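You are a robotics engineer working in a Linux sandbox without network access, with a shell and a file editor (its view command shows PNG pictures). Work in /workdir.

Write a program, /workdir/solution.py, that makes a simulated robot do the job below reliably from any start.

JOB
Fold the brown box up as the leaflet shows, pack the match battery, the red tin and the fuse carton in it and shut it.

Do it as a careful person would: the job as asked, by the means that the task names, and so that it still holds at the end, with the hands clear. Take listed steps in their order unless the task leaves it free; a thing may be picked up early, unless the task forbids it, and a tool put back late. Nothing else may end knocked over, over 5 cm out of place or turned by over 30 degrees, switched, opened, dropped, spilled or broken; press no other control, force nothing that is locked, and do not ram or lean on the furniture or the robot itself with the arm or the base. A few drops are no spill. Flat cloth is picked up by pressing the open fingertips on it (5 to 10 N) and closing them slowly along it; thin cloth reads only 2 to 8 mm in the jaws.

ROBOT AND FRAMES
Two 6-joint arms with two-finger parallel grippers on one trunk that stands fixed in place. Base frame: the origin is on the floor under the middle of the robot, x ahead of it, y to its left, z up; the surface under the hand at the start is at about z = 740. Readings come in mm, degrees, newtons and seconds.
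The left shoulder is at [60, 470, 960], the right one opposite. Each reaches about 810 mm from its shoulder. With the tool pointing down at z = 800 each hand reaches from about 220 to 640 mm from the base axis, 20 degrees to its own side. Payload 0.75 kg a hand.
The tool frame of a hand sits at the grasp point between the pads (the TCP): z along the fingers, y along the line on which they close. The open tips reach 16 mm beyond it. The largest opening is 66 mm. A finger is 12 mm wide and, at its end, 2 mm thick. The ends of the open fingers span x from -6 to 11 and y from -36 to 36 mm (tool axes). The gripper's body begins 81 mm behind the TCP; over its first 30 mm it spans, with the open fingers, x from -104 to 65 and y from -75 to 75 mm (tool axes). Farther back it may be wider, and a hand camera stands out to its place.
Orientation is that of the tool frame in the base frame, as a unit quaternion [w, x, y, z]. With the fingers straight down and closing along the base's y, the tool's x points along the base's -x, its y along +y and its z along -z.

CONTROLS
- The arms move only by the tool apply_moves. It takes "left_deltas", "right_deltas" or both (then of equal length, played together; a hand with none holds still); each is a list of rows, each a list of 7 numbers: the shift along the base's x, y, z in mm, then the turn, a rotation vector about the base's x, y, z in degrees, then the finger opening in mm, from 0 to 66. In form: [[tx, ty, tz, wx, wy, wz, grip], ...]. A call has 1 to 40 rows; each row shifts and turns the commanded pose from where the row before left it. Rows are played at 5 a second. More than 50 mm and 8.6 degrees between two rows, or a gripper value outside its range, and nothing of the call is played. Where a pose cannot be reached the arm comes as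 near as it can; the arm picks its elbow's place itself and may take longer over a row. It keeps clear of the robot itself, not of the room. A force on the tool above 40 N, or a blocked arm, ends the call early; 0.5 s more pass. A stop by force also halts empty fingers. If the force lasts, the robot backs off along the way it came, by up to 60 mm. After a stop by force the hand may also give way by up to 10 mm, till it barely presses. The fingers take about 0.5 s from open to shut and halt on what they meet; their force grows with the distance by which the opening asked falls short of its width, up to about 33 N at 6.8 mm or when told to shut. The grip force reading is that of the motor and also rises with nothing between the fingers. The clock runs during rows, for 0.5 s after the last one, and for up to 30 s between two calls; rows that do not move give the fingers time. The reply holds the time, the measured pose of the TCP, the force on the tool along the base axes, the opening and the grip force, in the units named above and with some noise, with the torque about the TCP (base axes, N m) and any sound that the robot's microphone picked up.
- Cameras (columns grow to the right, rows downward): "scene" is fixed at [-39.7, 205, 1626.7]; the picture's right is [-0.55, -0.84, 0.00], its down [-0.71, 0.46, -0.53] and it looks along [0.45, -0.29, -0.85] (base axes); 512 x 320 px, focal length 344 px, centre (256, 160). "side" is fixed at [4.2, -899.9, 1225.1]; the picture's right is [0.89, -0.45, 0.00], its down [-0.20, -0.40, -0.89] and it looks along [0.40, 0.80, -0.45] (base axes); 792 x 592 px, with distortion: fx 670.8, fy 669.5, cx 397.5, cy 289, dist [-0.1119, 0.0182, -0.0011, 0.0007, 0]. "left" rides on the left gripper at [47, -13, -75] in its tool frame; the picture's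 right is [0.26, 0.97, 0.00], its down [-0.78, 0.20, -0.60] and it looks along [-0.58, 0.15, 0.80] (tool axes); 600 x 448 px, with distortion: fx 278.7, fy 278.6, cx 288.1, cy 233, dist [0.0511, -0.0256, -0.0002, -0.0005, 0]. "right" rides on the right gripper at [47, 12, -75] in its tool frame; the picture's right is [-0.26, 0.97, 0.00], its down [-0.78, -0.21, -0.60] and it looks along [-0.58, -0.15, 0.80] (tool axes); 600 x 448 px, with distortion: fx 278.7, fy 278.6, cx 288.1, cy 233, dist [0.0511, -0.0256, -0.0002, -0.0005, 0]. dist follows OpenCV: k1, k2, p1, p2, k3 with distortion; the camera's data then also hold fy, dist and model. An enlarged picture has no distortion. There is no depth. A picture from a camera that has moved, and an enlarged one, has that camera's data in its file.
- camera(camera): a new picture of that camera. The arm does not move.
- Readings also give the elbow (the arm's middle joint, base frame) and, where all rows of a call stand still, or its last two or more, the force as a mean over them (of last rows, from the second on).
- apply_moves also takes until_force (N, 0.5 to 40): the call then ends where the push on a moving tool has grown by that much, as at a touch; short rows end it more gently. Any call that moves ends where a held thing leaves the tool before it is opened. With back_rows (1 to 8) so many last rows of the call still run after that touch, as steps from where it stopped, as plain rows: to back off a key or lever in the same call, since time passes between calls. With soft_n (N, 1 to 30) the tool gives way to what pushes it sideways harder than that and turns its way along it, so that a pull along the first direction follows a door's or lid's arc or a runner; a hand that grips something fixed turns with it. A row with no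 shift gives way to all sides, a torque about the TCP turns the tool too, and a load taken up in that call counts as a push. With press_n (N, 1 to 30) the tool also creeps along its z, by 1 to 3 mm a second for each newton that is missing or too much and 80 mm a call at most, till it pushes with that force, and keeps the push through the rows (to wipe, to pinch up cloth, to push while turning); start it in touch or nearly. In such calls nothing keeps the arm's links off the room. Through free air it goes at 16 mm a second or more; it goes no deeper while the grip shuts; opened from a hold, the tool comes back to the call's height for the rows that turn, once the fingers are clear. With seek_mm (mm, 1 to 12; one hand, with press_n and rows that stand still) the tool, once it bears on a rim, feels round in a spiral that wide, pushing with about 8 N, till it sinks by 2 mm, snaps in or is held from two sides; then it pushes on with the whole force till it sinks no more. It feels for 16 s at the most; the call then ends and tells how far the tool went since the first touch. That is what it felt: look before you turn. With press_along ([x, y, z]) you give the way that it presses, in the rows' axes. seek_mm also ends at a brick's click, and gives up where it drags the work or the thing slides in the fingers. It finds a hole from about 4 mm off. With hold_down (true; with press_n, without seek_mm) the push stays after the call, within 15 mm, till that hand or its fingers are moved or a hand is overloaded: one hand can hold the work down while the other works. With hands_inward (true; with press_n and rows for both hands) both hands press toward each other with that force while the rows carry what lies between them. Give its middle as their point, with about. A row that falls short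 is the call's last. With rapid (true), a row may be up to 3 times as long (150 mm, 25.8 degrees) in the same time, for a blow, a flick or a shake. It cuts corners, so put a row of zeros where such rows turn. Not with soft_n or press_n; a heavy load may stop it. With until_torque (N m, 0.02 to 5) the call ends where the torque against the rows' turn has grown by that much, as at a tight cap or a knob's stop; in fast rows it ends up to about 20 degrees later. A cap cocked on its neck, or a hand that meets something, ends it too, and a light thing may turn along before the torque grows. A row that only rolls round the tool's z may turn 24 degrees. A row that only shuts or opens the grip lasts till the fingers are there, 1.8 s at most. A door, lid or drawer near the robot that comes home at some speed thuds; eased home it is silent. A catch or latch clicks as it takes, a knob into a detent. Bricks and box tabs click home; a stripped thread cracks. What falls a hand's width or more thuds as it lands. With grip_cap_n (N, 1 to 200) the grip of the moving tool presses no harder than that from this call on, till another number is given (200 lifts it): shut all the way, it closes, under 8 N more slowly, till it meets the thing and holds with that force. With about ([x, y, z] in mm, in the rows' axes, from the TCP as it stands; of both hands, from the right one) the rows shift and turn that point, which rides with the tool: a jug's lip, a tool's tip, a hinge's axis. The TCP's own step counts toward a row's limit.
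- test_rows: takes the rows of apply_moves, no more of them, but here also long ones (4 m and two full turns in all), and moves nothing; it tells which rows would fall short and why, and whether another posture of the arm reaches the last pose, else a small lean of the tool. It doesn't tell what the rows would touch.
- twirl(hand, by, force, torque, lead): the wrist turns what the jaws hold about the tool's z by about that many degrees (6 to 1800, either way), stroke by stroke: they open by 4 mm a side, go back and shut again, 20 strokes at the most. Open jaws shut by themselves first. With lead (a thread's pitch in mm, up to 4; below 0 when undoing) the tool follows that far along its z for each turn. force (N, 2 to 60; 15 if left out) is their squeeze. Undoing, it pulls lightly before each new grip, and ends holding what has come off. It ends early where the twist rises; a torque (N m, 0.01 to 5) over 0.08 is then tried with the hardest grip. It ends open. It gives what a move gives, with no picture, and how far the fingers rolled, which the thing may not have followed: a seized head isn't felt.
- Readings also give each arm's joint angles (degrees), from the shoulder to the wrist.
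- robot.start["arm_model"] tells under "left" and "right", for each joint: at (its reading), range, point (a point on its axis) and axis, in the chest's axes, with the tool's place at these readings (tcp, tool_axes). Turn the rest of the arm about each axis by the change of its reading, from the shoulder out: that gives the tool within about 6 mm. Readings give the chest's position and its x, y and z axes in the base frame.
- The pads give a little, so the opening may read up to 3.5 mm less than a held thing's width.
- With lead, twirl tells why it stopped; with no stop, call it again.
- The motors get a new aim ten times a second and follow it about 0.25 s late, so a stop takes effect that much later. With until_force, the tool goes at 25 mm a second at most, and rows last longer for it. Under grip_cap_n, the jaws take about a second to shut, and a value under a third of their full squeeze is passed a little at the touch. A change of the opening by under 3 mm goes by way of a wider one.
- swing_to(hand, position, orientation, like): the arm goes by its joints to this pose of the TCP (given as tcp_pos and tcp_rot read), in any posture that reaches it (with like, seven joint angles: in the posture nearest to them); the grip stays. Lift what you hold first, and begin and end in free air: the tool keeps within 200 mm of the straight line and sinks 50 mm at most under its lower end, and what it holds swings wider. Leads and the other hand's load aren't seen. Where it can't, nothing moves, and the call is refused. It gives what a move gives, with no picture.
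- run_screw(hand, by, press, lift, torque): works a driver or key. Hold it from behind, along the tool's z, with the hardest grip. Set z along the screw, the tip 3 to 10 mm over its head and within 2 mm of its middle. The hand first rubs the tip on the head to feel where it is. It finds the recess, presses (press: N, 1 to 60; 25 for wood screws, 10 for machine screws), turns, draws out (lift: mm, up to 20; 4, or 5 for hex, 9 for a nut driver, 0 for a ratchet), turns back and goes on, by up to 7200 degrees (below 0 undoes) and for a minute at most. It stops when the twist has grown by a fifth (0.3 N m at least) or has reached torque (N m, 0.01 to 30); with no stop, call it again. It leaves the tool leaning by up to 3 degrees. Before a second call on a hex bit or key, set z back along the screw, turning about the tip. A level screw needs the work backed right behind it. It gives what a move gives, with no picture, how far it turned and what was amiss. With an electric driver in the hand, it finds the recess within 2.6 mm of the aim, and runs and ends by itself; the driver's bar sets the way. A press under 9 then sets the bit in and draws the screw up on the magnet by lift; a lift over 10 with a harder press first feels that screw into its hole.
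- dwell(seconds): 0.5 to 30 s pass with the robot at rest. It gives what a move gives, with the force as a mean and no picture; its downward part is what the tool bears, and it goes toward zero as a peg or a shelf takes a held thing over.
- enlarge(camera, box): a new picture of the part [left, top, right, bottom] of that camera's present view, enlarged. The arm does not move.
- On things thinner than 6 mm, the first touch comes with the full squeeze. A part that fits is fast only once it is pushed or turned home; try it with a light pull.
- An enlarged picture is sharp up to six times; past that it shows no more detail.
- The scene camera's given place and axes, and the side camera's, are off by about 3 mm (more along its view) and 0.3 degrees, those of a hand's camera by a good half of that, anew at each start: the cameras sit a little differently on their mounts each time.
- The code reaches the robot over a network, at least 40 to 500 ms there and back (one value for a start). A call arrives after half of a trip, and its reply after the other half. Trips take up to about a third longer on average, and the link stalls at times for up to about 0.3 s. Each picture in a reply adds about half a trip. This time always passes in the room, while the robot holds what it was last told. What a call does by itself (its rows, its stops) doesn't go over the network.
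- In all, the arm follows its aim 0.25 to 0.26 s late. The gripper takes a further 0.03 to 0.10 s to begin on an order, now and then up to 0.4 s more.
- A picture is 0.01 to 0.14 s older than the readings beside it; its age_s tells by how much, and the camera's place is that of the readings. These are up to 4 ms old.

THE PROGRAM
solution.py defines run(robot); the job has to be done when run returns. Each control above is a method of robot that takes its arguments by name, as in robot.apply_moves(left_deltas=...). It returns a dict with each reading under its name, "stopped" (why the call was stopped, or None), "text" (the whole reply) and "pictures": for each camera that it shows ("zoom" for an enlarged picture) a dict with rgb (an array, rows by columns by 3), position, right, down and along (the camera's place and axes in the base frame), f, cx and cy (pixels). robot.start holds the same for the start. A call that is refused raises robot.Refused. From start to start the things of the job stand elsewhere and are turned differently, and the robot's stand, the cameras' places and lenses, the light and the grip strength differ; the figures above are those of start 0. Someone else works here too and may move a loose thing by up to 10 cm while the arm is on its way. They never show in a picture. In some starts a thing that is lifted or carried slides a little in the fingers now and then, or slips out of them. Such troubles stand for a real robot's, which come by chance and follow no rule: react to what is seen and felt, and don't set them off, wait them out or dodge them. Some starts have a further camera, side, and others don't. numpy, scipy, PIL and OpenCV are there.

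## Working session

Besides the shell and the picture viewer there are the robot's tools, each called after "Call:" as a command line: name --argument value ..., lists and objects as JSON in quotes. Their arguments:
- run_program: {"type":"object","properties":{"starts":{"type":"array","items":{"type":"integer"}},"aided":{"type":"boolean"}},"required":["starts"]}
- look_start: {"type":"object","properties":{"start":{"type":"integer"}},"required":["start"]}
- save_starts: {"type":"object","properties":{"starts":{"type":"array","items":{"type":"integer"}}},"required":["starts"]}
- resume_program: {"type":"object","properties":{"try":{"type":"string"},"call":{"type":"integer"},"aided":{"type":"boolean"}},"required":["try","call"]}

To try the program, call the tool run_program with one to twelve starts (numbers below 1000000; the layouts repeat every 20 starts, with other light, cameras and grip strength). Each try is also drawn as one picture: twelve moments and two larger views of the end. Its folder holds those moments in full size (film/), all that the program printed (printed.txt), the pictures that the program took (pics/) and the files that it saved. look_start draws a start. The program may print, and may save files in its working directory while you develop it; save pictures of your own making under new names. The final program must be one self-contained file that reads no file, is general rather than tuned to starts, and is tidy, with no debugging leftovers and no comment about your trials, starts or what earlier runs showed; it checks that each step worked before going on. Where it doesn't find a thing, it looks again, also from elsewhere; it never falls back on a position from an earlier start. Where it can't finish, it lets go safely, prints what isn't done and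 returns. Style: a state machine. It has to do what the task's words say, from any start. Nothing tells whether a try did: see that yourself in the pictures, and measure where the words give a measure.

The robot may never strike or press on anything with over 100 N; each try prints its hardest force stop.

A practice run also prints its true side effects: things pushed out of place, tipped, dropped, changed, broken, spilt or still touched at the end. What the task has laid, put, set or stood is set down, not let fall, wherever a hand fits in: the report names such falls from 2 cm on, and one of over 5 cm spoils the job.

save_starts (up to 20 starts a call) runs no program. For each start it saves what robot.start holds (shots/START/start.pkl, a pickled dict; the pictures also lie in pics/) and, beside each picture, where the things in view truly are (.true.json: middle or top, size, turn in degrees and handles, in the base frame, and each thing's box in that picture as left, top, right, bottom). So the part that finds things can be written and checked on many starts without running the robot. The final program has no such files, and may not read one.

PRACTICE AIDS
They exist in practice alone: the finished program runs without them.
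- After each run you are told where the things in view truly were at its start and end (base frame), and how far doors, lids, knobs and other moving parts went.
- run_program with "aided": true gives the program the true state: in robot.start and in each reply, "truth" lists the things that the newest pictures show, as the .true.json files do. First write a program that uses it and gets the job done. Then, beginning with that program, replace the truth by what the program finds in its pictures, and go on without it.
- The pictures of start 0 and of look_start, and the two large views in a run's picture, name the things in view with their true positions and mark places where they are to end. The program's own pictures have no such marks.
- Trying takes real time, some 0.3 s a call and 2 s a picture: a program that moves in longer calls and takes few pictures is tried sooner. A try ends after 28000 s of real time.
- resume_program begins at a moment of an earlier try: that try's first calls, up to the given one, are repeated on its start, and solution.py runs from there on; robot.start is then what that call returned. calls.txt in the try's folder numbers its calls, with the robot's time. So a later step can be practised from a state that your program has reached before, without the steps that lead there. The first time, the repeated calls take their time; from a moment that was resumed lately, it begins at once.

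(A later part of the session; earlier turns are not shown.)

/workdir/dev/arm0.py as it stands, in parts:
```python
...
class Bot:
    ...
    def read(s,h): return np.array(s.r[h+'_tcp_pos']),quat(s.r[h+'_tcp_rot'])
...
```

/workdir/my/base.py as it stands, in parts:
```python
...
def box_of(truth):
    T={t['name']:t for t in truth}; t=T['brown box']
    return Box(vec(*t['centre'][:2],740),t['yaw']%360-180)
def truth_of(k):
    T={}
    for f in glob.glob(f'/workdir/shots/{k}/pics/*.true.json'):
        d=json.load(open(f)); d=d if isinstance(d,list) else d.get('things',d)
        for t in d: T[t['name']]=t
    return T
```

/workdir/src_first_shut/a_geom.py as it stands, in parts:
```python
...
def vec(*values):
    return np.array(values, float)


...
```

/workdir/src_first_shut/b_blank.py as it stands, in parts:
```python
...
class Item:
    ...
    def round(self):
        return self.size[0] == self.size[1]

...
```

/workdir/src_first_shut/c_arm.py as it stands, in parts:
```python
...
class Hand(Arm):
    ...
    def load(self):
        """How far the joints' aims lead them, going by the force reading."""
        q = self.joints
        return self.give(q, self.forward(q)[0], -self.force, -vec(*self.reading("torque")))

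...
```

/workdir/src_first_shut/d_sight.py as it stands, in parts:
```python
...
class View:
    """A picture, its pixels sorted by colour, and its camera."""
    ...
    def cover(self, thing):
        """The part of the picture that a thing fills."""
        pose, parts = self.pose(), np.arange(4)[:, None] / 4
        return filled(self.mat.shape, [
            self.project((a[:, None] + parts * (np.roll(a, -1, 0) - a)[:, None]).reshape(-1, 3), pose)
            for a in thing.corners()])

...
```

```bash
cd /workdir && cat src/e_fold.py
```

```text
# ---------------------------------------------------------------- folding

FRONT = ("front", "top", "inner")
LYING = 30.0      # below this angle only friction can lift a panel's edge


class Crease:
    """One hand at a panel whose parent lies flat on the table.

    The inner fingertip stands in the crease and holds the parent down, while the hand rolls
    about it and the outer finger takes the panel's edge along. The card springs back after
    each roll, but less far, so that the next bite is deeper.
    """

    def __init__(self, hand, box, name, along=0.0):
        panel = PANELS[name]
        self.hand, self.length = hand, panel.length
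        self.out = box.way(*panel.outward)
        self.axis = np.cross(Z, self.out)
        self.line = box.at(*panel.pivot, CARD) + along * self.axis
        self.straight = hand.easiest(self.line + self.out * self.length / 2, upright(self.axis))
        self.side = np.sign(self.straight[:, 1] @ self.out)
        self.table = box.centre[2]

    def turn(self, roll):
        return turn_by(-roll * self.axis) @ self.straight

    def inner(self, gap):
        return TIP - self.side * (gap / 2 + 2) * Y

    def outer(self, gap):
        return TIP + self.side * gap / 2 * Y

    @property
    def anchor(self):
        return self.hand.at(self.inner(self.hand.gap))

    def roll(self, angle, press, drag=0, twist=0, grip=None, swing=2, **options):
        goal = Goal(self.anchor, self.turn(angle), grip, -press * Z - drag * self.out,
                    -twist * self.axis, self.inner(self.hand.gap))
        done = self.hand.bear(goal, swing=swing, **options)
        self.note("roll")  #D
        return done

    def spread(self, gap, press, **options):
        """Open or close the fingers while the inner tip stays where it stands."""
        count = int(np.ceil(abs(gap - self.hand.gap) / 9))
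        gaps = np.linspace(self.hand.gap, gap, count + 1)[1:]
        done = self.hand.bear(*[Goal(self.anchor, None, g, -press * Z, tool=self.inner(g))
                                for g in gaps], **options)
        self.note("spread")  #D
        return done

    def land(self, rest, confirm):
        """Stand the inner tip on the parent, with the outer one over the table beyond the edge."""
        hand, reach = self.hand, self.length * cos(rest)
        gap = min(OPEN, reach + 22)
        flat, inner, outer = -atan2(CARD, gap), self.inner(gap), self.outer(gap)
        spot = self.line - (gap + 4 - reach) / 2 * self.out
        turn = self.turn(flat - 2.5 if rest < LYING else flat + 2.5)
        hand.travel(spot + 60 * Z, turn, gap, inner)
        confirm()
        hand.settle(spot + 9 * Z, turn, inner)
        if rest < LYING:
            hand.push(Goal(spot + 2 * Z, tool=inner), Goal(force=-14 * Z, tool=outer, rows=2))
            self.table = hand.at(outer)[2]
            self.note("table")  #D
        hand.push(Goal(spot, self.turn(flat + 2.5), tool=inner, rows=2),
                  Goal(force=-14 * Z, tool=inner, rows=2))
        hand.bear(Goal(self.anchor, self.turn(flat + 2.5), force=-14 * Z, tool=inner, rows=2))
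        self.note("landed")  #D

    def holds_edge(self, gap):
        return self.hand.gap > gap - 9 and self.hand.squeeze > 5

    def break_in(self, top=50):
        """The first roll, from the flat, where friction alone holds the edge."""
        hand, gap, wide = self.hand, self.length - 2.5, self.hand.gap
        drop = self.anchor[2] - self.table - .3
        flat = -atan2(CARD - .3, gap) - atan2(drop - CARD + .3, wide)
        lowered = 2.5 - atan2(CARD, wide)
        for _ in range(3):
            above = hand.at(self.outer(wide))[2] - self.table
            if above > .8:
                lowered -= atan2(above, wide)
                hand.push(Goal(None, self.turn(lowered), None, -14 * Z, tool=self.inner(wide)))
                self.note("lowered")  #D
        lowered -= atan2(CARD, gap) - atan2(CARD, wide)
        hand.push(Goal(None, self.turn(lowered), gap, -14 * Z, bearing=self.inner(gap), rows=2))
        self.note("bite")  #D
        self.roll(flat, 26, drag=3)
        self.roll(flat + 2, 26, drag=4, twist=.1, grip=gap - 12, grip_cap_n=15)
        self.roll(flat + 9.5, 26, drag=7, twist=.3, swing=1.5)
        if self.holds_edge(gap):
            self.roll(22, 26, drag=7, twist=.4, swing=1.6, grip_cap_n=22)
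        if self.holds_edge(gap):
            self.roll(top, 22, drag=5, twist=.3, swing=3)
        return self.holds_edge(gap)

    def let_back(self):
        """Let the panel spring back, and stand astride it again."""
        self.spread(self.length + 7, 14, grip_cap_n=FULL_GRIP)
        self.roll(-1, 14, swing=5)

    def stand_up(self, bitten):
        """From astride a panel that stands off the table to a deep pinch on it."""
        hand, steep = self.hand, self.length * cos(44) - 4
        if bitten:
            self.let_back()
        for _ in range(3):
            self.spread(steep, 18, grip_cap_n=20)
            if hand.gap < steep + 2.5:
                self.spread(0, 10, grip_cap_n=26)
                hand.push(Goal(force=-10 * Z, rows=2))
                self.note("pinch")  #D
                if hand.gap < 12:
                    return hand.pinches
            self.roll(49, 18, drag=3, twist=.3, grip=hand.gap - 8, swing=3.5, grip_cap_n=18)
            self.let_back()
        return False

    def overbend(self, roll, seconds):
        """With a deep pinch, bend the panel past the upright and bring it back."""
        hand, height = self.hand, 6
        foot = hand.at()
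        hand.push(Goal(foot, grip=12), grip_cap_n=FULL_GRIP)
        hand.push(Goal(foot + height * Z, self.turn(0)), Goal(grip=0, rows=2), friction=True)
        self.note("deep")  #D
        foot = hand.at() - height * Z

        def bent(angle, **load):
            return Goal(foot + height * (cos(angle) * Z - sin(angle) * self.out), self.turn(angle),
                        **load)

        hand.push(*[bent(roll * part, force=-3 * Z, torque=-.3 * self.axis)
                    for part in (.25, .5, .75, 1)], swing=4, friction=True)
        hand.stay(seconds)
        self.note("over")  #D
        hand.push(*[bent(roll * part) for part in (.66, .33, 0)], friction=True)
        self.note("back")  #D

    def squash(self, angle):
        """From astride the upright panel, stand the inner tip well inside and press the panel over."""
        hand, inset, wide = self.hand, self.length + 2, self.inner(OPEN)
        foot = vec(*hand.at()[:2], self.line[2])
        spot = foot - inset * self.out
        hand.bear(Goal(foot + 7 * Z, self.turn(0), rows=2), Goal(grip=OPEN, rows=3),
                  grip_cap_n=FULL_GRIP)
        hand.move(Goal(spot + 6 * Z, self.turn(2), tool=wide, rows=2))
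        hand.push(Goal(spot, tool=wide), Goal(force=-18 * Z, tool=wide, rows=2))
        self.note("wide")  #D
        anchor = self.anchor
        hinge = anchor + (inset - 2) * self.out - CARD / 2 * Z

        def on_panel(a, radius=None):
            radius = radius or inset * sin(min(a - 85, 44))
            return (hinge + radius * (cos(a) * self.out + sin(a) * Z)
                    + CARD / 2 * (sin(a) * self.out - cos(a) * Z))

        def anchored(a):
            span = on_panel(a) - anchor
            gap = norm(span) - 2
            return Goal(anchor, self.turn(max(2, atan2(span[2], span @ self.out))), gap, -18 * Z,
                        tool=self.inner(gap))

        hand.bear(Goal(anchor, None, 58, -18 * Z, tool=self.inner(58)),
                  *[anchored(a) for a in (95, 110, 120, 130)], swing=4, persist=True)
        self.note("130")  #D
        hinge = hinge + hand.at(self.outer(hand.gap)) - on_panel(130)
        hand.push(*[Goal(on_panel(a), self.turn(40), np.interp(a, (137, 150), (28, 15)), -18 * Z,
                         tool=self.outer(np.interp(a, (137, 150), (28, 15))), rows=2)
                    for a in np.linspace(137, angle, 5)], persist=True)
        self.note("squashed")  #D
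        hand.bear(*[Goal(on_panel(a, 32), self.turn(roll), 16, tool=self.outer(16), rows=2)
                    for a, roll in ((135, 36), (115, 20), (95, 3))], persist=True)
        self.note("back")  #D

    def pinch(self, rest, height, confirm=lambda: None):
        """Take hold of a panel that stands, which also sets it upright."""
        hand, lean = self.hand, self.length * cos(rest) / 2 * self.out
        hand.travel(self.line + lean + 70 * Z, self.turn(0), 50)
        confirm()
        hand.settle(self.line + lean + 58 * Z, self.turn(0), within=4)
        hand.move(Goal(self.line + lean + height * Z), Goal(self.line + height * Z, grip=20),
                  Goal(grip=0, rows=2), step=20)
        self.note("pinched")  #D
        return hand.pinches

    def hauled(self, box, there, height, lean):
        """The goal for a pinch on this wall that draws the box to another place."""
        point = self.line + height * (cos(lean) * Z - sin(lean) * self.out)
        return Goal(there.at(*box.local(point)), about_z(there.yaw - box.yaw) @ self.turn(lean))

    def leave(self):
        self.hand.let_go(max(44, self.hand.gap), 2)
        self.hand.rise(self.line[2] + 75)
        self.note("left")  #D


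def twist_ear(hand, box, name, most=164):
    """Pinch an ear from above and swing it in, well past the square. Tells the angle that it keeps."""
    across, along = np.sign(PANELS[name].pivot)
    radius, height, rest = 48, 30, box.angle[name]
    hinge = box.at(102.5 * across, 83 * along, height)

    def swung(angle, flip, lift=0, **more):
        way = box.way(-across * sin(angle), along * cos(angle))
        return Goal(hinge + radius * way + lift * Z, upright(flip * way), **more)

    def winding(flip):
        goals = [swung(angle, flip) for angle in np.linspace(-6, most, 10)]
        return abs(np.unwrap([hand.solve(goal.point, goal.turn)[5] for goal in goals], period=360)).max()

    flip = min((1, -1), key=winding)
    first = swung(rest - 6, flip)
    hand.travel(first.point + 32 * Z, first.turn, 44)
    hand.settle(first.point + 28 * Z, first.turn, within=3)
    hand.move(first, swung(rest - 2, flip, grip=20), Goal(grip=0, rows=2), step=14)
    note("held", hand)  #D
    angle = rest
    for stop in (80, 125, most):
        if hand.pinches and stop > angle:
            rest = max(rest, .7 * (angle - 24))
            hand.move(*[swung(a, flip, 2) for a in np.linspace(angle, stop, 6)[1:]], swing=7.5)
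            angle = stop
            note("twisted", hand)  #D
    if hand.pinches:
        rest = 88
        hand.move(*[swung(a, flip, 1) for a in (135, 120, 105, 92)], swing=7.5)
    hand.move(Goal(grip=22, rows=2))
    hand.rise(hinge[2] + 45)
    note("let go", hand)  #D
    return rest


def press_on(hand, spot, turn, gap, force, confirm=lambda: None):
    """Stand both fingertips on a spot and press."""
    hand.travel(spot + 30 * Z - 35 * turn[:, 2], turn, gap)
    confirm()
    hand.settle(spot + 12 * Z, turn, within=3)
    hand.push(Goal(spot + Z), Goal(force=-force * Z, rows=2))
    note("pressed", hand)  #D


def pin(hand, spot, toward, lean, gap):
    press_on(hand, spot, leaning(upright(toward), toward, lean), gap, 20)


def drag(hand, shift, force):
    """Draw the thing that the fingertips press on along the table."""
    first, turn = hand.at(), hand.actual(hand.aim)[1]
    stages = int(np.ceil(norm(shift) / 70))
    for part in [*(np.arange(stages) + 1) / stages, 1]:
        here = hand.at()
        way = (first + shift * part - here) * [1, 1, 0]
        if norm(way) > 5:
            push = force * (.4 * unit(way) - Z)
            hand.bear(Goal(here, force=push, rows=2), Goal(here + way, turn, force=push),
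                      step=10, friction=True)
            note("dragged", hand)  #D
    hand.bear(Goal(hand.at(), force=-.6 * force * Z, rows=2))
    hand.let_go()
    hand.rise(first[2] + 65)


class Roll:
    """The left hand rolls the front wall over the ears, and the right one presses its tabs home."""

    ALONG = 52
    # The angles of the front, top and inner wall, the outer finger's height, the push down and inward.
    WAY_OVER = [((70, 7, 72), 38, 0, 3), ((81, 5, 68), 38, 0, 3), ((88, 5, 68), 38, 0, 2.5),
                ((89, 8, 84), 33, 5, 1), ((90, 10, 98), 25, 8, 1), ((90, 11, 110), 16, 12, 1),
                ((90, 13, 118), 14, 12, 1), ((90, 22, 122), 14, 11, 1), ((90, 34, 124), 14, 9, 1),
                ((90, 47, 123), 14, 7, 1), ((90, 58, 122), 14, 6, 0)]

    def __init__(self, link, box):
        self.link, self.left, self.right, self.box = link, link.left, link.right, box
        self.out = box.way(0, 1)
        self.straight = self.left.easiest(box.at(0, 86, 20), upright(box.way(1, 0)))
        self.side = np.sign(self.straight[:, 1] @ self.out)

    def on(self, angles, name, v):
        return self.box.bent(**dict(zip(FRONT, angles))).on(name, self.ALONG, v, 0)

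    def bearing(self, angles):
        """Where the finger nearer the box's middle bears on the inner wall."""
        return self.on(angles, "inner", np.interp(angles[0], (65, 90), (179, 185)))

    def pushing(self, angles, lean, gap, force=(0, 0, 0), rows=1):
        return Goal(self.bearing(angles), leaning(self.straight, -self.out, lean), gap,
                    force, tool=TIP - self.side * gap / 2 * Y, rows=rows)

    def astride(self, angles, height, down, inward):
        span = self.on(angles, "front", 86.5 + height) - self.bearing(angles)
        return self.pushing(angles, atan2(-span[2], span @ self.out), norm(span) + np.interp(sum(angles), (180, 200, 215, 240), (0, 2, 2, -2)),
                            -down * Z - inward * self.out, 3)

    def push_up(self):
        """Get under the inner wall from behind, and push the front wall up by it."""
        hand, rest = self.left, vec(*[self.box.angle[name] for name in FRONT])

        def lean(angles):
            return np.clip(176 - sum(angles), 12, 42)

        first, slope = self.pushing(rest, lean(rest), 0), max(90, rest.sum())
        behind = first.point + 18 * (sin(slope) * self.out - cos(slope) * Z)
        hand.travel(behind, first.turn, 0, first.tool)
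        hand.settle(behind, first.turn, first.tool, within=2.5)
        note("behind", hand, first.tool)  #D
        hand.move(first, step=5)
        way = [(front, 9, max(rest[1:].sum(), np.interp(front, (0, 13, 32), (58, 77, 90))) - 9)
               for front in np.linspace(rest[0] + 2, max(55, rest[0] + 6), 12)]
        gaps = np.interp(range(12), (3, 11), (0, OPEN))
        for part in np.split(np.arange(12), 3):
            hand.move(*[self.pushing(way[i], lean(way[i]), gaps[i]) for i in part], step=5, swing=3)
            note("up", hand, self.pushing(way[0], 0, hand.gap).tool); say("     plan", np.round(way[part[-1]]), self.box.local(self.bearing(way[part[-1]])))  #D
        hand.move(self.pushing(way[-1], 42, OPEN), swing=4)
        note("behind the front", hand, self.pushing(way[0], 0, hand.gap).tool)  #D

    def roll_over(self):
        """Tells whether the fingers close on the doubled wall."""
        for goal in self.WAY_OVER:
            g = self.astride(*goal)
            self.left.push(g, persist=True)
            note("roll", self.left, self.pushing(goal[0], 0, self.left.gap).tool); say("     plan", goal, self.box.local(g.point), round(g.grip))  #D
        self.left.push(Goal(grip=0, rows=3))
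        note("rolled", self.left)  #D
        return 4 < self.left.gap < 14

    def lock(self):
        """Tells whether the tabs clicked home."""
        left, right, clicks = self.left, self.right, self.link.clicks
        spot, turn = self.box.at(-86, 82, 57), leaning(upright(self.out), self.out, 20)
        right.move(Goal(self.box.at(-92, -35, 85), turn, 10), Goal(spot + 20 * Z))
        right.settle(spot + 8 * Z, turn)
        left.push(Goal(grip=0, rows=5), grip_cap_n=9)
        right.push(Goal(spot))
        for force in (36, 42, 50, 58):
            right.bear(Goal(vec(*spot[:2], right.at()[2]), turn, force=-25 * Z, rows=2))
            right.push(Goal(force=-force * Z), Goal(force=-force * Z, rows=2))
            note(f"press {force}", right)  #D
            if self.link.clicks == clicks and force < 50:
                left.bear(Goal(left.at() - 3 * Z, force=-16 * Z, rows=3))
                note("draw", left)  #D
            if self.link.clicks > clicks:
                break
        right.let_go(rise=10)
        right.rise(TABLE + 110)
        return self.link.clicks > clicks
```

```bash
cd /workdir && cat src/f_pack.py; cat my/base.py; ls my; ls shots; ls shots/0 shots/0/pics; nproc
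```

```text
# ---------------------------------------------------------------- packing

GRASP_HEIGHT = 4.0    # of the fingertips over an item's underside


def clearance(point, items):
    """How far a point lies from the nearest of some items, seen from above."""
    return min([-cv2.pointPolygonTest(np.float32(item.footprint[:, :2]), tuple(point[:2].tolist()), True)
                for item in items if item.centre is not None] + [np.inf])


def grasp(hand, item, others, pitches):
    """The most upright way, and of those the roomiest, to hold an item across its width."""
    away = atan2(*(item.centre - hand.shoulder)[1::-1])
    yaws = away + vec(0, 30, -30, 60, -60, 90) if item.round else [away + wrap(item.yaw - away, 180)]
    point = item.centre + GRASP_HEIGHT * Z

    def room(turn):
        return min(20, *[clearance(point + side * turn[:, 1], others) for side in (-36, 36)])

    for pitch in pitches:
        turns = [hand.easiest(point, leaning(upright(level(yaw)), level(yaw), pitch)) for yaw in yaws]
        turns = [turn for turn in turns if all(hand.reaches(point + up * Z, turn) for up in (0, 70))]
        if turns:
            return max(turns, key=room)
    return None


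def holds(hand):
    return 12 < hand.gap < 64 and hand.squeeze > 4


def pick_up(hand, item, turn, confirm):
    """Tells whether the item is in the hand."""
    point = item.centre + GRASP_HEIGHT * Z
    hand.travel(point + 60 * Z, turn, OPEN)
    confirm()
    hand.settle(point + 28 * Z, turn, within=2.5)
    hand.move(Goal(grip=item.size[1] + 20), Goal(point), step=12)
    note("around", hand)  #D
    hand.move(Goal(grip=0, rows=4), grip_cap_n=22)
    note("gripped", hand)  #D
    return holds(hand)


def carry(hand, item, turn, spot, yaw, lift):
    """Lift the held item, take it over a spot, turned as told or end for end, and set it down.

    Tells whether it stayed in the hand.
    """
    point = spot + GRASP_HEIGHT * Z
    spins = range(-90, 91, 15) if item.round else [yaw - item.yaw + half for half in (0, 180)]
    choices = [(abs(wrap(spin)), about_z(spin) @ turn) for spin in spins]
    choices = [choice for choice in choices if all(hand.reaches(point + up * Z, choice[1], 1) for up in (0, lift))]
    if not choices:
        raise Trouble(f"the {item.name} cannot be set down there")
    turn = min(choices, key=lambda choice: choice[0])[1]
    hand.move(Goal(hand.at() + 30 * Z), step=20)
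    if holds(hand):
        hand.move(Goal(vec(*hand.at()[:2], point[2] + lift)), Goal(point + lift * Z, turn), step=25)
    if holds(hand):
        hand.settle(point + 26 * Z, turn, within=3)
        hand.move(Goal(point + 4 * Z), Goal(point - Z), Goal(force=-5 * Z, rows=2), step=8)
    note("set", hand)  #D
    stayed = holds(hand)
    hand.push(Goal(force=-2 * Z, grip=min(OPEN, item.size[1] + 14), rows=3), grip_cap_n=FULL_GRIP)
    hand.rise(spot[2] + 80)
    return stayed


# ---------------------------------------------------------------- the lid

class Lid:
    """The right hand raises the lid from behind and braces it, the left one tucks the flap in."""

    def __init__(self, link, box):
        self.link, self.left, self.right, self.box = link, link.left, link.right, box
        self.ahead = box.way(0, 1)

    def bent(self, back, lid, flap=None):
        return self.box.bent(back=back, lid=lid, flap=flap or self.box.angle["flap"])

    def on_lid(self, back, lid, distance):
        return self.bent(back, lid).on("lid", 0, PANELS["lid"].pivot[1] - distance, 0)

    def rolled(self, hand, roll):
        """Closing along the box's length, with the fingers pointing ahead by `roll`."""
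        straight = hand.easiest(self.box.at(0, -60, 60), upright(self.box.way(1, 0)))
        return leaning(straight, self.ahead, roll)

    def finger(self, hand, gap, ahead):
        """The tip of the finger that is ahead (1) or behind (-1)."""
        return TIP + ahead * np.sign(self.rolled(hand, 0)[:, 1] @ self.ahead) * gap / 2 * Y

    def astride(self, hand, behind, ahead, **more):
        span = ahead - behind
        return Goal((ahead + behind) / 2, self.rolled(hand, atan2(span[2], span @ self.ahead)),
                    norm(span), **more)

    def hold_box(self):
        hand, spot = self.left, self.box.at(101.5, 46, 43)
        turn = leaning(hand.easiest(spot, upright(self.ahead)), -self.ahead, 50)
        hand.travel(spot + self.box.way(0, 70, 60), turn, 26)
        hand.settle(spot + 30 * Z, turn, within=2.5)
        hand.move(Goal(spot), Goal(grip=0, rows=3), step=12)
        note("held", hand)  #D
        if not hand.pinches:
            raise Trouble("the side wall was missed")

    def release_box(self):
        hand = self.left
        hand.bear(Goal(hand.at(), grip=20, rows=3))
        hand.move(Goal(hand.at() + self.box.way(0, 10, 14)), Goal(hand.at() + self.box.way(0, 80, 50)))

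    def lift(self):
        """Raise the lid by its flap, far enough for it to stay off the table."""
        hand = self.right
        if not Crease(hand, self.box, "flap").pinch(self.box.angle["flap"], 18):
            raise Trouble("the flap was missed")

        def held(back, lid, flap):
            return Goal(self.bent(back, lid, flap).on("flap", 0, -301 - 19),
                        self.rolled(hand, 90 - back - lid - flap))

        arc = [held(8, 0, 82), held(20, 0, 72), held(33, 2, 64), held(45, 5, 60), held(56, 10, 58)]
        hand.move(*arc, step=20)
        note("lifted", hand)  #D
        hand.move(arc[3], arc[2], held(24, 0, 68), Goal(grip=36, rows=3), step=20)
        hand.move(Goal(hand.at() + 55 * Z - 15 * self.ahead))
        self.link.clear_height = TABLE + 150
        note("let go", hand)  #D

    def polar(self, angle, radius):
        """The fingertips at an angle about the back wall's crease."""
        return Goal(self.box.at(0, -86.5 - radius * cos(angle), radius * sin(angle)))

    def raise_from_behind(self):
        """Get under the lid and push it up and over, so that it stays steep."""
        hand, turn = self.right, self.rolled(self.right, 62)
        start = self.box.at(0, -330, 34)
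        hand.travel(self.box.at(0, -345, 64), turn, 0)
        hand.settle(start, turn, within=3)
        note("behind", hand)  #D
        hand.move(*[self.polar(*spot) for spot in ((10, 192), (25, 188), (40, 184), (55, 180), (70, 172))],
                  step=18)
        note("raised", hand)  #D
        hand.move(*[Goal(self.on_lid(back, lid, 115)) for back, lid in ((78, 22), (86, 40), (89, 57))], step=18)
        note("over", hand)  #D
        hand.move(Goal(self.box.at(0, -110, 150)), Goal(self.box.at(0, -290, 140)))
        note("away", hand)  #D

    def push_back_wall(self):
        """Come in low behind the raised lid and push the back wall upright."""
        hand, turn = self.right, self.rolled(self.right, 62)
        hand.move(Goal(self.box.at(0, -280, 34), turn, 0))
        hand.settle(self.box.at(0, -200, 31), turn, within=3)
        note("low", hand)  #D
        hand.move(*[self.polar(angle, 60) for angle in (*range(32, 89, 8), 93)], step=12)
        note("back up", hand)  #D

    def braced(self, lid, distance, height, **more):
        return self.astride(self.right, self.bent(90, lid).on("back", 0, -86.5 - height, 0),
                            self.on_lid(90, lid, distance), **more)

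    def fold_over(self):
        hand = self.right
        tip, flatter = hand.at(), self.rolled(hand, 44)
        hand.move(Goal(tip, flatter), Goal(tip, flatter, 32, tool=self.finger(hand, 32, 1), rows=3))
        note("open", hand)  #D
        for state in ((45, 22, 34), (54, 35, 33), (61, 44, 32)):
            hand.move(self.braced(*state, rows=4), persist=True)
            note("fold", hand)  #D

    def tucking(self, lid, flap, farther=0):
        """`farther` makes up for the box giving way."""
        return self.astride(self.left, self.on_lid(90, lid, 143 - farther),
                            self.bent(90, lid, flap).on("flap", 0, -301 - 23, farther), rows=3)

    def pressing(self, lid, gap, **more):
        return Goal(self.on_lid(90, lid, 143), self.rolled(self.left, 0), gap,
                    tool=self.finger(self.left, gap, -1), **more)

    def tuck(self):
        """Bend the flap in and press the lid down; the box backs up against the bracing finger."""
        hand, rest = self.left, self.box.angle["flap"]
        brace = self.box.local(self.right.at(self.finger(self.right, self.right.gap, -1)))[1]
        say("   brace", brace)  #D
        self.box = self.box.moved(self.box.at(0, brace + 88), self.box.yaw)
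        self.link.clear_height = TABLE + 205
        first = self.pressing(46, OPEN)
        hand.travel(first.point + 15 * Z, first.turn, OPEN, first.tool)
        hand.settle(first.point, first.turn, first.tool, within=2.5)
        for goal in (self.pressing(56, OPEN, rows=3), self.pressing(66, OPEN, rows=3), self.tucking(66, rest - 12),
                     self.tucking(65, 82), self.tucking(65, 103), self.tucking(66, 103, 7), self.tucking(78, 103, 7), self.tucking(80, 100),
                     self.pressing(80, 36, rows=5), self.pressing(90, 36, rows=4)):
            hand.move(goal, persist=True)
            note("tuck", hand, self.finger(hand, hand.gap, 1))  #D
        hand.push(Goal(force=-15 * Z, rows=3))
        note("home", hand)  #D

    def press_home(self):
        """Press down a lid whose flap is in the box."""
        spot = self.box.on("lid", 0, PANELS["lid"].pivot[1] - 143, 0)
        press_on(self.left, spot, self.rolled(self.left, 0), 10, 0)
        self.left.push(Goal(self.on_lid(90, 90, 143), rows=4), Goal(force=-20 * Z, rows=3))
        self.left.let_go(rise=5)
        self.left.rise(TABLE + 110)

    def withdraw(self):
        self.left.let_go(rise=5)
        self.left.rise(TABLE + 170)
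        self.right.bear(Goal(self.right.at() + self.box.way(0, -8, 5), rows=2))
        self.right.move(Goal(self.right.at() + self.box.way(0, -90, 30)), Goal(self.box.at(0, -260, 170)))
        note("withdrawn", self.right)  #D
import pickle,sys,time,glob,json
exec(''.join(open(f'/workdir/src/{f}').read() for f in('a_geom.py','b_blank.py','c_arm.py','d_sight.py')))
np.set_printoptions(precision=2,suppress=True,linewidth=200)
class FakeRobot:
    def __init__(s,start): s.start=start
def box_of(truth):
    T={t['name']:t for t in truth}; t=T['brown box']
    return Box(vec(*t['centre'][:2],740),t['yaw']%360-180)
def truth_of(k):
    T={}
    for f in glob.glob(f'/workdir/shots/{k}/pics/*.true.json'):
        d=json.load(open(f)); d=d if isinstance(d,list) else d.get('things',d)
        for t in d: T[t['name']]=t
    return T
a.png
b1.py
b2.py
b3.py
base.py
cal.py
cal2.py
cal_004_start15.pkl
cal_004_start18.pkl
e1.py
ed.py
f1.py
g1.py
geo.py
kq.py
kq2.py
lay.py
leaf.png
outl.py
q.py
reach.py
rect.png
rect.py
scenes_a.png
scenes_b.png
slot.py
stat.py
stiff.py
stiff2.py
stiff3.py
t.py
things.py
top.py
tr.py
v1.py
v2.py
0
1
10
11
12
13
14
15
16
17
18
19
2
3
4
5
6
7
8
9
shots/0:
pics
start.pkl

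shots/0/pics:
000_left.json
000_left.png
000_left.true.json
000_right.json
000_right.png
000_right.true.json
000_scene.json
000_scene.png
000_scene.true.json
000_side.json
000_side.png
000_side.true.json
2
```

Call:
save_starts --starts '[33,1000,1001,1002,1003,1004,1005,1006,1007,1008,1009,1010,1011,1012,1014,1015,1016,1017,1018,1019]'

```text
shots/33: start.pkl, pics/000_scene.true.json, pics/000_right.true.json, pics/000_left.true.json, pics/000_side.true.json
shots/1000: start.pkl, pics/000_scene.true.json, pics/000_right.true.json, pics/000_left.true.json, pics/000_side.true.json
shots/1001: start.pkl, pics/000_scene.true.json, pics/000_right.true.json, pics/000_left.true.json, pics/000_side.true.json
shots/1002: start.pkl, pics/000_scene.true.json, pics/000_right.true.json, pics/000_left.true.json, pics/000_side.true.json
shots/1003: start.pkl, pics/000_scene.true.json, pics/000_right.true.json, pics/000_left.true.json, pics/000_side.true.json
shots/1004: start.pkl, pics/000_scene.true.json, pics/000_right.true.json, pics/000_left.true.json, pics/000_side.true.json
shots/1005: start.pkl, pics/000_scene.true.json, pics/000_right.true.json, pics/000_left.true.json, pics/000_side.true.json
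shots/1006: start.pkl, pics/000_scene.true.json, pics/000_right.true.json, pics/000_left.true.json, pics/000_side.true.json
shots/1007: start.pkl, pics/000_scene.true.json, pics/000_right.true.json, pics/000_left.true.json, pics/000_side.true.json
shots/1008: start.pkl, pics/000_scene.true.json, pics/000_right.true.json, pics/000_left.true.json, pics/000_side.true.json
shots/1009: start.pkl, pics/000_scene.true.json, pics/000_right.true.json, pics/000_left.true.json, pics/000_side.true.json
shots/1010: start.pkl, pics/000_scene.true.json, pics/000_right.true.json, pics/000_left.true.json, pics/000_side.true.json
shots/1011: start.pkl, pics/000_scene.true.json, pics/000_right.true.json, pics/000_left.true.json, pics/000_side.true.json
shots/1012: start.pkl, pics/000_scene.true.json, pics/000_right.true.json, pics/000_left.true.json, pics/000_side.true.json
shots/1014: start.pkl, pics/000_scene.true.json, pics/000_right.true.json, pics/000_left.true.json, pics/000_side.true.json
shots/1015: start.pkl, pics/000_scene.true.json, pics/000_right.true.json, pics/000_left.true.json, pics/000_side.true.json
shots/1016: start.pkl, pics/000_scene.true.json, pics/000_right.true.json, pics/000_left.true.json, pics/000_side.true.json
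shots/1017: start.pkl, pics/000_scene.true.json, pics/000_right.true.json, pics/000_left.true.json, pics/000_side.true.json
shots/1018: start.pkl, pics/000_scene.true.json, pics/000_right.true.json, pics/000_left.true.json, pics/000_side.true.json
shots/1019: start.pkl, pics/000_scene.true.json, pics/000_right.true.json, pics/000_left.true.json, pics/000_side.true.json
```

```bash
cd /workdir && cat > my/sh2.py <<'E'
import sys,cv2,numpy as np,glob
cam=sys.argv[1]; ks=sys.argv[2].split(',') if ',' in sys.argv[2] else None
if not ks: a,b=map(int,sys.argv[2].split(':')); ks=[str(k) for k in range(a,b)]
ims=[]
for k in ks:
    im=cv2.imread(f'/workdir/shots/{k}/pics/000_{cam}.png')
    if im is None: continue
    im=cv2.resize(im,(380,284),interpolation=cv2.INTER_AREA); cv2.putText(im,k,(4,18),0,.6,(255,0,255),2); ims.append(im)
while len(ims)%5: ims.append(ims[0]*0)
cv2.imwrite('/workdir/my/a.png',np.vstack([np.hstack(ims[i:i+5]) for i in range(0,len(ims),5)]))
E
python3 my/sh2.py left 33,1000,1001,1002,1003,1004,1005,1006,1007,1008,1009,1010,1011,1012,1014,1015,1016,1017,1018,1019; cat shots/33/pics/000_left.true.json | head -c 1500
```

```text
{"time_s": 0.0, "things": [{"name": "brown box", "centre": [311.0, -270.0, 741.0], "size": [203.0, 173.0, 3.0], "yaw": -180.0, "tilt": 0, "foot_top_z": [740.0, 743.0], "box": [-33, -6, 11, 66]}, {"name": "match battery", "centre": [381.0, 145.0, 749.0], "size": [34.0, 96.0, 19.0], "yaw": 28.0, "tilt": 0, "foot_top_z": [740.0, 759.0], "box": [308, 121, 406, 172]}, {"name": "brown box inside", "top": [311.0, -272.0, 743.0], "size": [176.0, 136.0], "yaw": -180.0}, {"name": "red tin", "centre": [346.0, 19.0, 751.0], "size": [50.0, 50.0, 22.0], "yaw": -180.0, "tilt": 0, "foot_top_z": [740.0, 761.0], "box": [213, 30, 274, 100]}, {"name":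 "fuse carton", "centre": [515.0, -48.0, 750.0], "size": [62.0, 42.0, 21.0], "yaw": 100.0, "tilt": 0, "foot_top_z": [740.0, 761.0], "box": [164, 186, 189, 225]}, {"name": "brown box left back ear", "centre": [438.0, -382.0, 741.0], "handles": [[428.0, -404.0, 741.0]], "moves": "turns", "axis": [-1.0, 0.0, 0.0], "pivot": [439.0, -353.0, 741.0], "now": 0.0, "shut_open": [90.0, 0.0]}, {"name": "brown box inner wall", "centre": [310.0, -101.0, 741.0], "handles": [[310.0, -84.0, 741.0]], "moves": "turns", "axis": [1.0, 0.0, 0.0], "pivot": [310.0, -126.0, 741.0], "now": -0.0, "shut_open": [90.0, 0.0], "box": [67, -8, 139, 98]}, {"name": "brown box left lid wing", "centre": [429.0, -493.0, 741.0], "handles": [[444.0, -504.0, 741.0]], "moves": "turns", "axis": [0.0, -1.0, 0.0], "pivot": [409.0, -489.0, 741.0], "now": 0.0, "shut_open": [90.0, 0.0]}, {"name":
```

View /workdir/my/a.png

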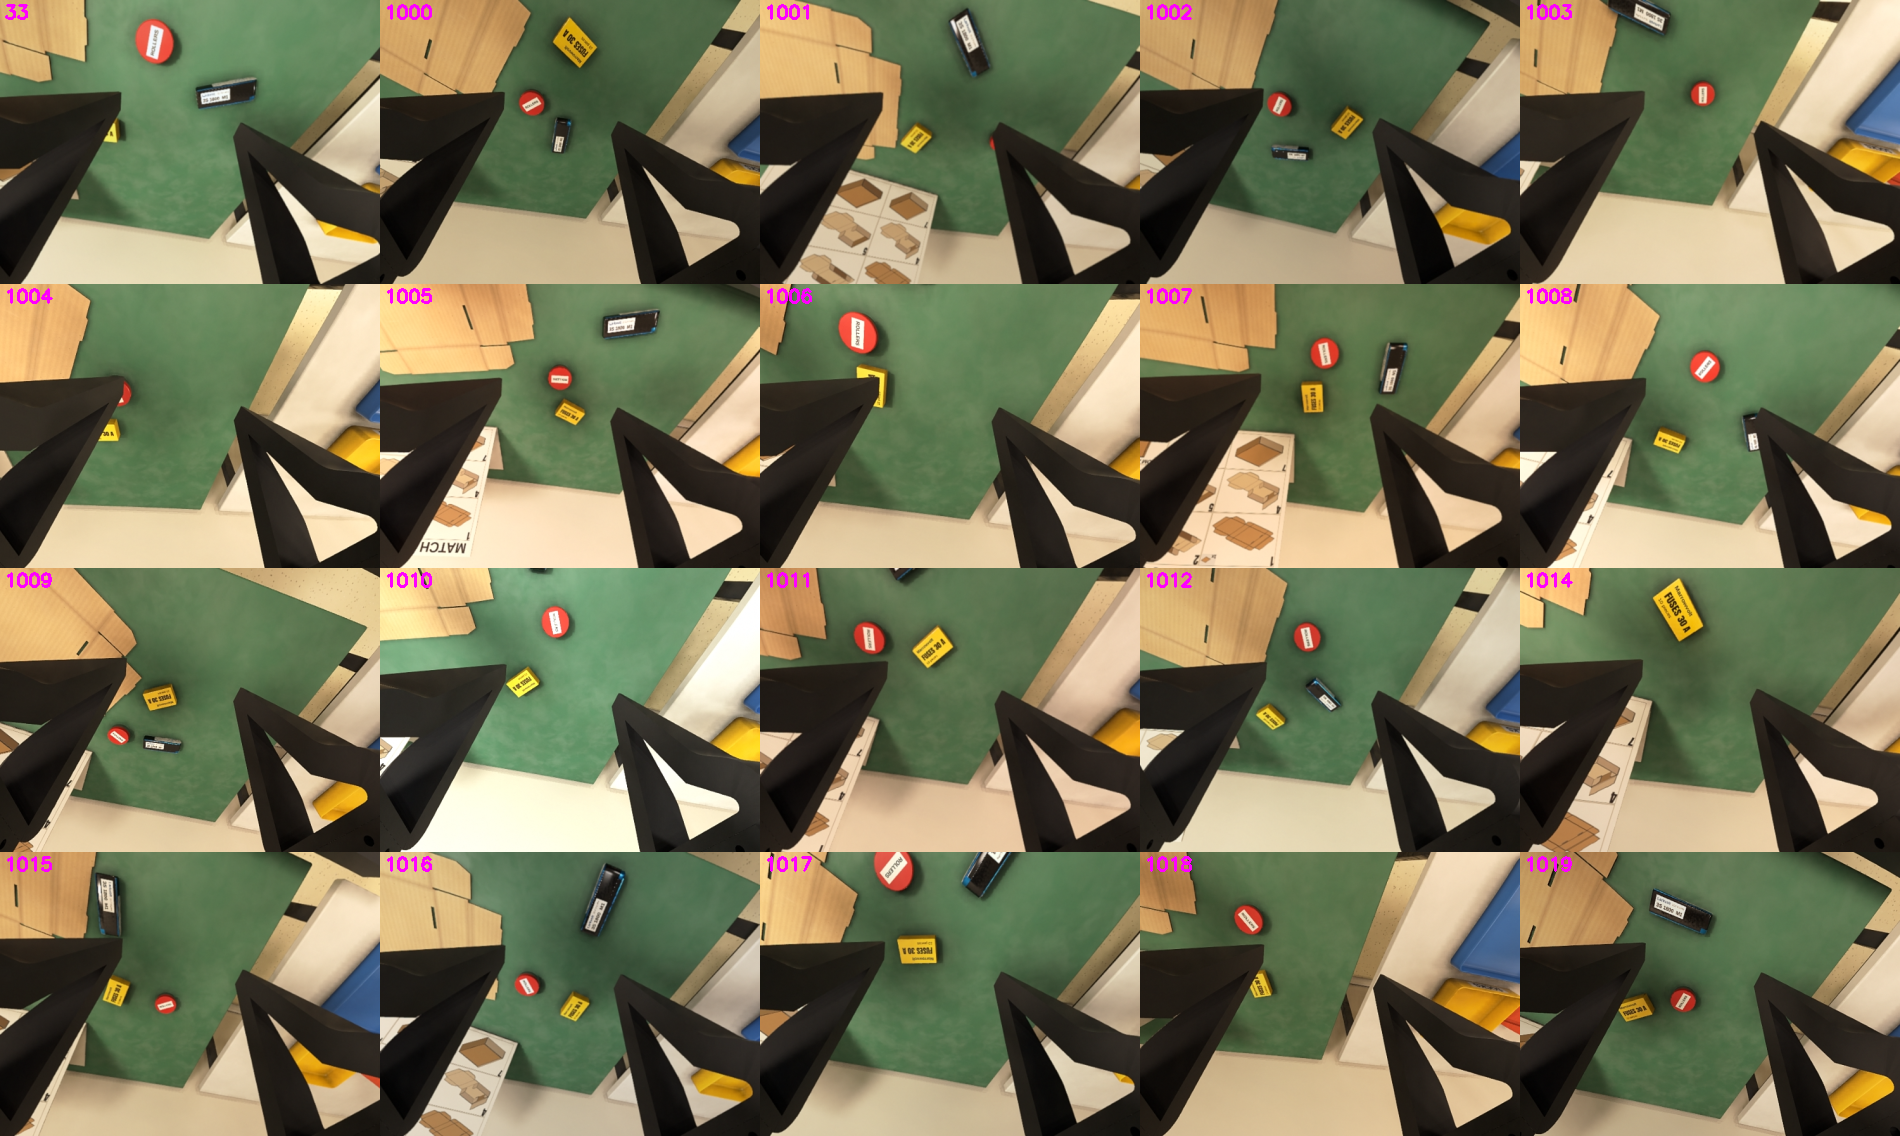

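```bash
cd /workdir && cat > my/col.py <<'E'
exec(open('/workdir/my/base.py').read())
import os
ITEMS={"match battery":((96,34,19),"plain"),"red tin":((50,50,22),"red"),"fuse carton":((62,42,21),"yellow")}
def items_of(T):
    out=[]
    for n,(sz,c) in ITEMS.items():
        if n in T: out.append(Item(n,sz,c,(0,0),vec(*T[n]['centre'][:2],740),T[n]['yaw']+90*('batt' in n)))
    return out
if __name__=='__main__':
  rows=[]
  for k in sorted(os.listdir('/workdir/shots'),key=int):
    S=pickle.load(open(f'/workdir/shots/{k}/start.pkl','rb')); T=truth_of(k)
    for cam,p in S['pictures'].items():
        if cam=='right': continue
        v=View(p); rgb=cv2.GaussianBlur(p['rgb'].astype(np.float32),(0,0),.7); line=f'{k:>5} {cam:5}'
        r,g,b=np.moveaxis(rgb,2,0)
        m=v.mat>0; line+=' mat '+str(np.median(rgb[m],0).round().astype(int))
        m=(cv2.erode(v.cover(box_of(T.values())),np.ones((9,9)))>0)&(r>g)&(r-b>25)&(r>70)
        if m.sum()>50: line+=' card '+str(np.median(rgb[m],0).round().astype(int))
        for it in items_of(T)[1:]:
            m=cv2.dilate(v.cover(it),np.ones((11,11) if cam=='left' else (3,3)))>0
            s=(r-g) if it.colour=='red' else (np.minimum(r,g)-b)
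            if m.sum()>30:
                t=np.percentile(s[m],[85]); mm=m&(s>t)&(s>40)
                if mm.sum()>3: line+=f' {it.colour} '+str(np.median(rgb[mm],0).round().astype(int))
        print(line)
E
python3 my/col.py | grep left; python3 my/col.py | grep -v left | awk 'NR%3==0'
```

```text
    0 left  mat [74 95 63] card [208 153  97] red [165  40  29] yellow [237 185  27]
    1 left  mat [ 90 115  76] card [253 200 127] red [225  57  41] yellow [250 201  47]
    2 left  mat [ 79 111  80] card [209 174 118] red [159  46  36] yellow [205 173  36]
    3 left  mat [ 93 123  83] card [219 164 102] red [236  61  44]
    4 left  mat [101 132  92] card [249 197 129] red [193  53  40] yellow [251 228  74]
    5 left  mat [101 128  85] card [228 186 116] red [220  66  46] yellow [226 199  65]
    6 left  mat [104 134  92] card [232 184 116] red [218  57  41] yellow [248 220  74]
    7 left  mat [ 79 109  75] card [233 189 124] red [185  51  40] yellow [209 163  37]
    8 left  mat [ 95 122  81] card [216 177 113] red [227  65  47] yellow [227 183  44]
    9 left  mat [ 97 127  88] card [254 204 134] red [241  68  52] yellow [245 186  46]
   10 left  mat [ 97 118  77] card [246 174 106] red [250  66  48] yellow [244 177  40]
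   11 left  mat [ 81 116  84] card [232 192 130] red [208  58  46] yellow [224 180  42]
   12 left  mat [ 87 113  77] card [242 185 118] red [207  52  38] yellow [253 224  50]
   13 left  mat [ 81 110  76] card [208 161 104] red [221  58  44] yellow [220 177  39]
   14 left  mat [ 80 107  72] card [236 184 117] yellow [225 166  24]
   15 left  mat [ 78 111  81] card [194 153 104] red [200  54  44] yellow [234 205  53]
   16 left  mat [ 93 125  90] card [224 210 158] red [175  53  40] yellow [215 196  62]
   17 left  mat [ 94 121  82] card [236 193 125] red [226  64  47] yellow [238 202  53]
   18 left  mat [103 126  83] card [239 167 101] red [242  61  44] yellow [254 221  47]
   19 left  mat [100 132  91] card [236 191 123] red [220  60  44] yellow [215 166  44]
   33 left  mat [102 137  95] card [220 180 115] red [241  82  65] yellow [201 193  82]
 1000 left  mat [73 99 65] card [209 162 100] red [195  48  34] yellow [215 166  13]
 1001 left  mat [ 82 108  72] card [230 186 118] red [135  48  34] yellow [226 193  52]
 1002 left  mat [71 97 66] card [200 158 101] red [185  49  37] yellow [191 143  29]
 1003 left  mat [ 87 114  74] card [215 169 103] red [208  54  37]
 1004 left  mat [ 96 126  84] card [241 185 116] red [197  57  41] yellow [253 226  53]
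 1005 left  mat [100 126  85] card [254 200 128] red [210  56  41] yellow [241 190  46]
 1006 left  mat [ 96 125  83] card [212 154  93] red [251  80  62] yellow [254 231  72]
 1007 left  mat [ 87 108  68] card [222 166  97] red [224  58  39] yellow [237 179  34]
 1008 left  mat [103 132  90] card [240 188 120] red [250  73  54] yellow [250 208  51]
 1009 left  mat [ 90 117  78] card [234 185 117] red [223  60  43] yellow [228 174  40]
 1010 left  mat [110 154 113] card [253 216 146] red [255  89  72] yellow [254 251  78]
 1011 left  mat [ 87 109  74] card [202 143  88] red [214  55  42] yellow [254 210  44]
 1012 left  mat [ 86 116  80] card [211 168 109] red [204  57  44] yellow [236 209  55]
 1014 left  mat [ 89 114  76] card [251 191 120] yellow [248 196  23]
 1015 left  mat [ 85 113  74] card [207 154  94] red [207  53  38] yellow [238 191  37]
 1016 left  mat [ 79 109  79] card [227 193 132] red [213  58  45] yellow [227 190  40]
 1017 left  mat [ 84 115  78] card [232 186 121] red [222  82  69] yellow [230 185  41]
 1018 left  mat [ 86 109  71] card [175 124  72] red [207  56  40] yellow [230 196  53]
 1019 left  mat [ 82 107  72] card [189 144  90] red [169  43  32] yellow [191 141  33]
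    1 scene mat [ 99 123  83] card [253 203 128] red [237  76  58] yellow [246 220  87]
    2 side  mat [ 92 120  85] card [237 191 127] red [177  66  52] yellow [235 198  73]
    4 scene mat [117 150 110] card [250 213 148] red [171  55  42] yellow [239 214  71]
    5 side  mat [108 138  93] card [248 202 129] red [242  73  52] yellow [250 226  84]
    7 scene mat [ 83 107  74] card [221 176 114] red [173  47  35] yellow [203 149  41]
    8 side  mat [ 85 115  75] card [210 180 117] red [204  63  44] yellow [204 175  53]
   10 scene mat [102 130  85] card [232 172 105] red [206  67  48] yellow [222 171  59]
   11 side  mat [ 79 109  78] card [226 183 124] red [202  67  54] yellow [219 173  50]
   13 scene mat [107 132  88] card [252 193 121] red [203  75  55] yellow [149 114  51]
   14 side  mat [110 143 100] card [186 144 108] red [230  57  42] yellow [210 159  40]
   16 scene mat [121 151 108] card [255 245 172] red [221  83  68] yellow [254 235  78]
   17 side  mat [104 134  95] card [246 206 136] red [238  89  74] yellow [250 221  82]
   19 scene mat [112 145 100] card [254 221 149] red [210  91  74] yellow [226 183  69]
   33 side  mat [102 133  89] card [198 179 124] red [148  47  31] yellow [186 166  63]
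 1001 scene mat [78 99 68] card [201 162 104] red [188  67  53] yellow [201 174  58]
 1002 side  mat [ 80 110  79] card [219 180 120] red [194  68  55] yellow [211 173  62]
 1004 scene mat [101 138  96] card [251 202 131] red [185  79  58] yellow [239 221  70]
 1005 side  mat [117 150 109] card [239 203 139] red [188  73  58] yellow [220 190  88]
 1007 scene mat [111 149 101] card [254 213 134] red [209  71  52] yellow [185 155  56]
 1008 side  mat [ 99 127  87] card [237 190 121] red [244  82  63] yellow [243 204  54]
 1010 scene mat [112 154 109] card [244 211 142] red [181  83  68] yellow [225 200  66]
 1011 side  mat [76 96 65] card [193 145  92] red [167  67  51] yellow [213 182  72]
 1014 scene mat [ 78 100  69] card [205 152  96] yellow [204 158  61]
 1015 side  mat [108 151 105] card [236 199 129] red [178  67  53] yellow [217 185  55]
 1017 scene mat [ 90 112  77] card [238 191 126] red [198  63  48] yellow [220 168  46]
 1018 side  mat [107 134  95] card [238 187 120] red [237  94  80] yellow [254 225  57]
```

```bash
cd /workdir && cat > my/it.py <<'E'
import pickle,sys,glob,cv2,numpy as np
ims=[]
for f in sorted(glob.glob(f'/workdir/runs/{sys.argv[1]}*/item*.pkl'))[:12]:
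    d=pickle.load(open(f,'rb')); im=cv2.imdecode(d['views'][0]['rgb'],1)[...,::-1].copy(); cv2.putText(im,f[-10:-4]+d['item']['name'],(4,20),0,.7,(255,0,255),2); ims.append(im)
while len(ims)%3: ims.append(ims[0]*0)
cv2.imwrite('/workdir/my/a.png',np.vstack([np.hstack(ims[i:i+3]) for i in range(0,len(ims),3)]))
E
python3 my/it.py 084; ls runs/084*/
```

```text
calls.txt
cp0000.pkl
cp0034.pkl
cp0080.pkl
cp0093.pkl
cp0119.pkl
cp0140.pkl
cp0166.pkl
cp0192.pkl
cp0218.pkl
cp0244.pkl
cp0270.pkl
cp0296.pkl
dbg.txt
film
film.png
item03.pkl
item04.pkl
item05.pkl
item06.pkl
item07.pkl
item08.pkl
item09.pkl
item10.pkl
item11.pkl
item12.pkl
item13.pkl
item14.pkl
item15.pkl
item16.pkl
item17.pkl
item18.pkl
item19.pkl
item20.pkl
item21.pkl
item22.pkl
item23.pkl
item24.pkl
item25.pkl
item26.pkl
item27.pkl
item28.pkl
item29.pkl
item30.pkl
item31.pkl
item32.pkl
item33.pkl
item34.pkl
item35.pkl
item36.pkl
item37.pkl
look01.pkl
look02.pkl
pics
printed.txt
solution.py
start.pkl
trace.pkl
```

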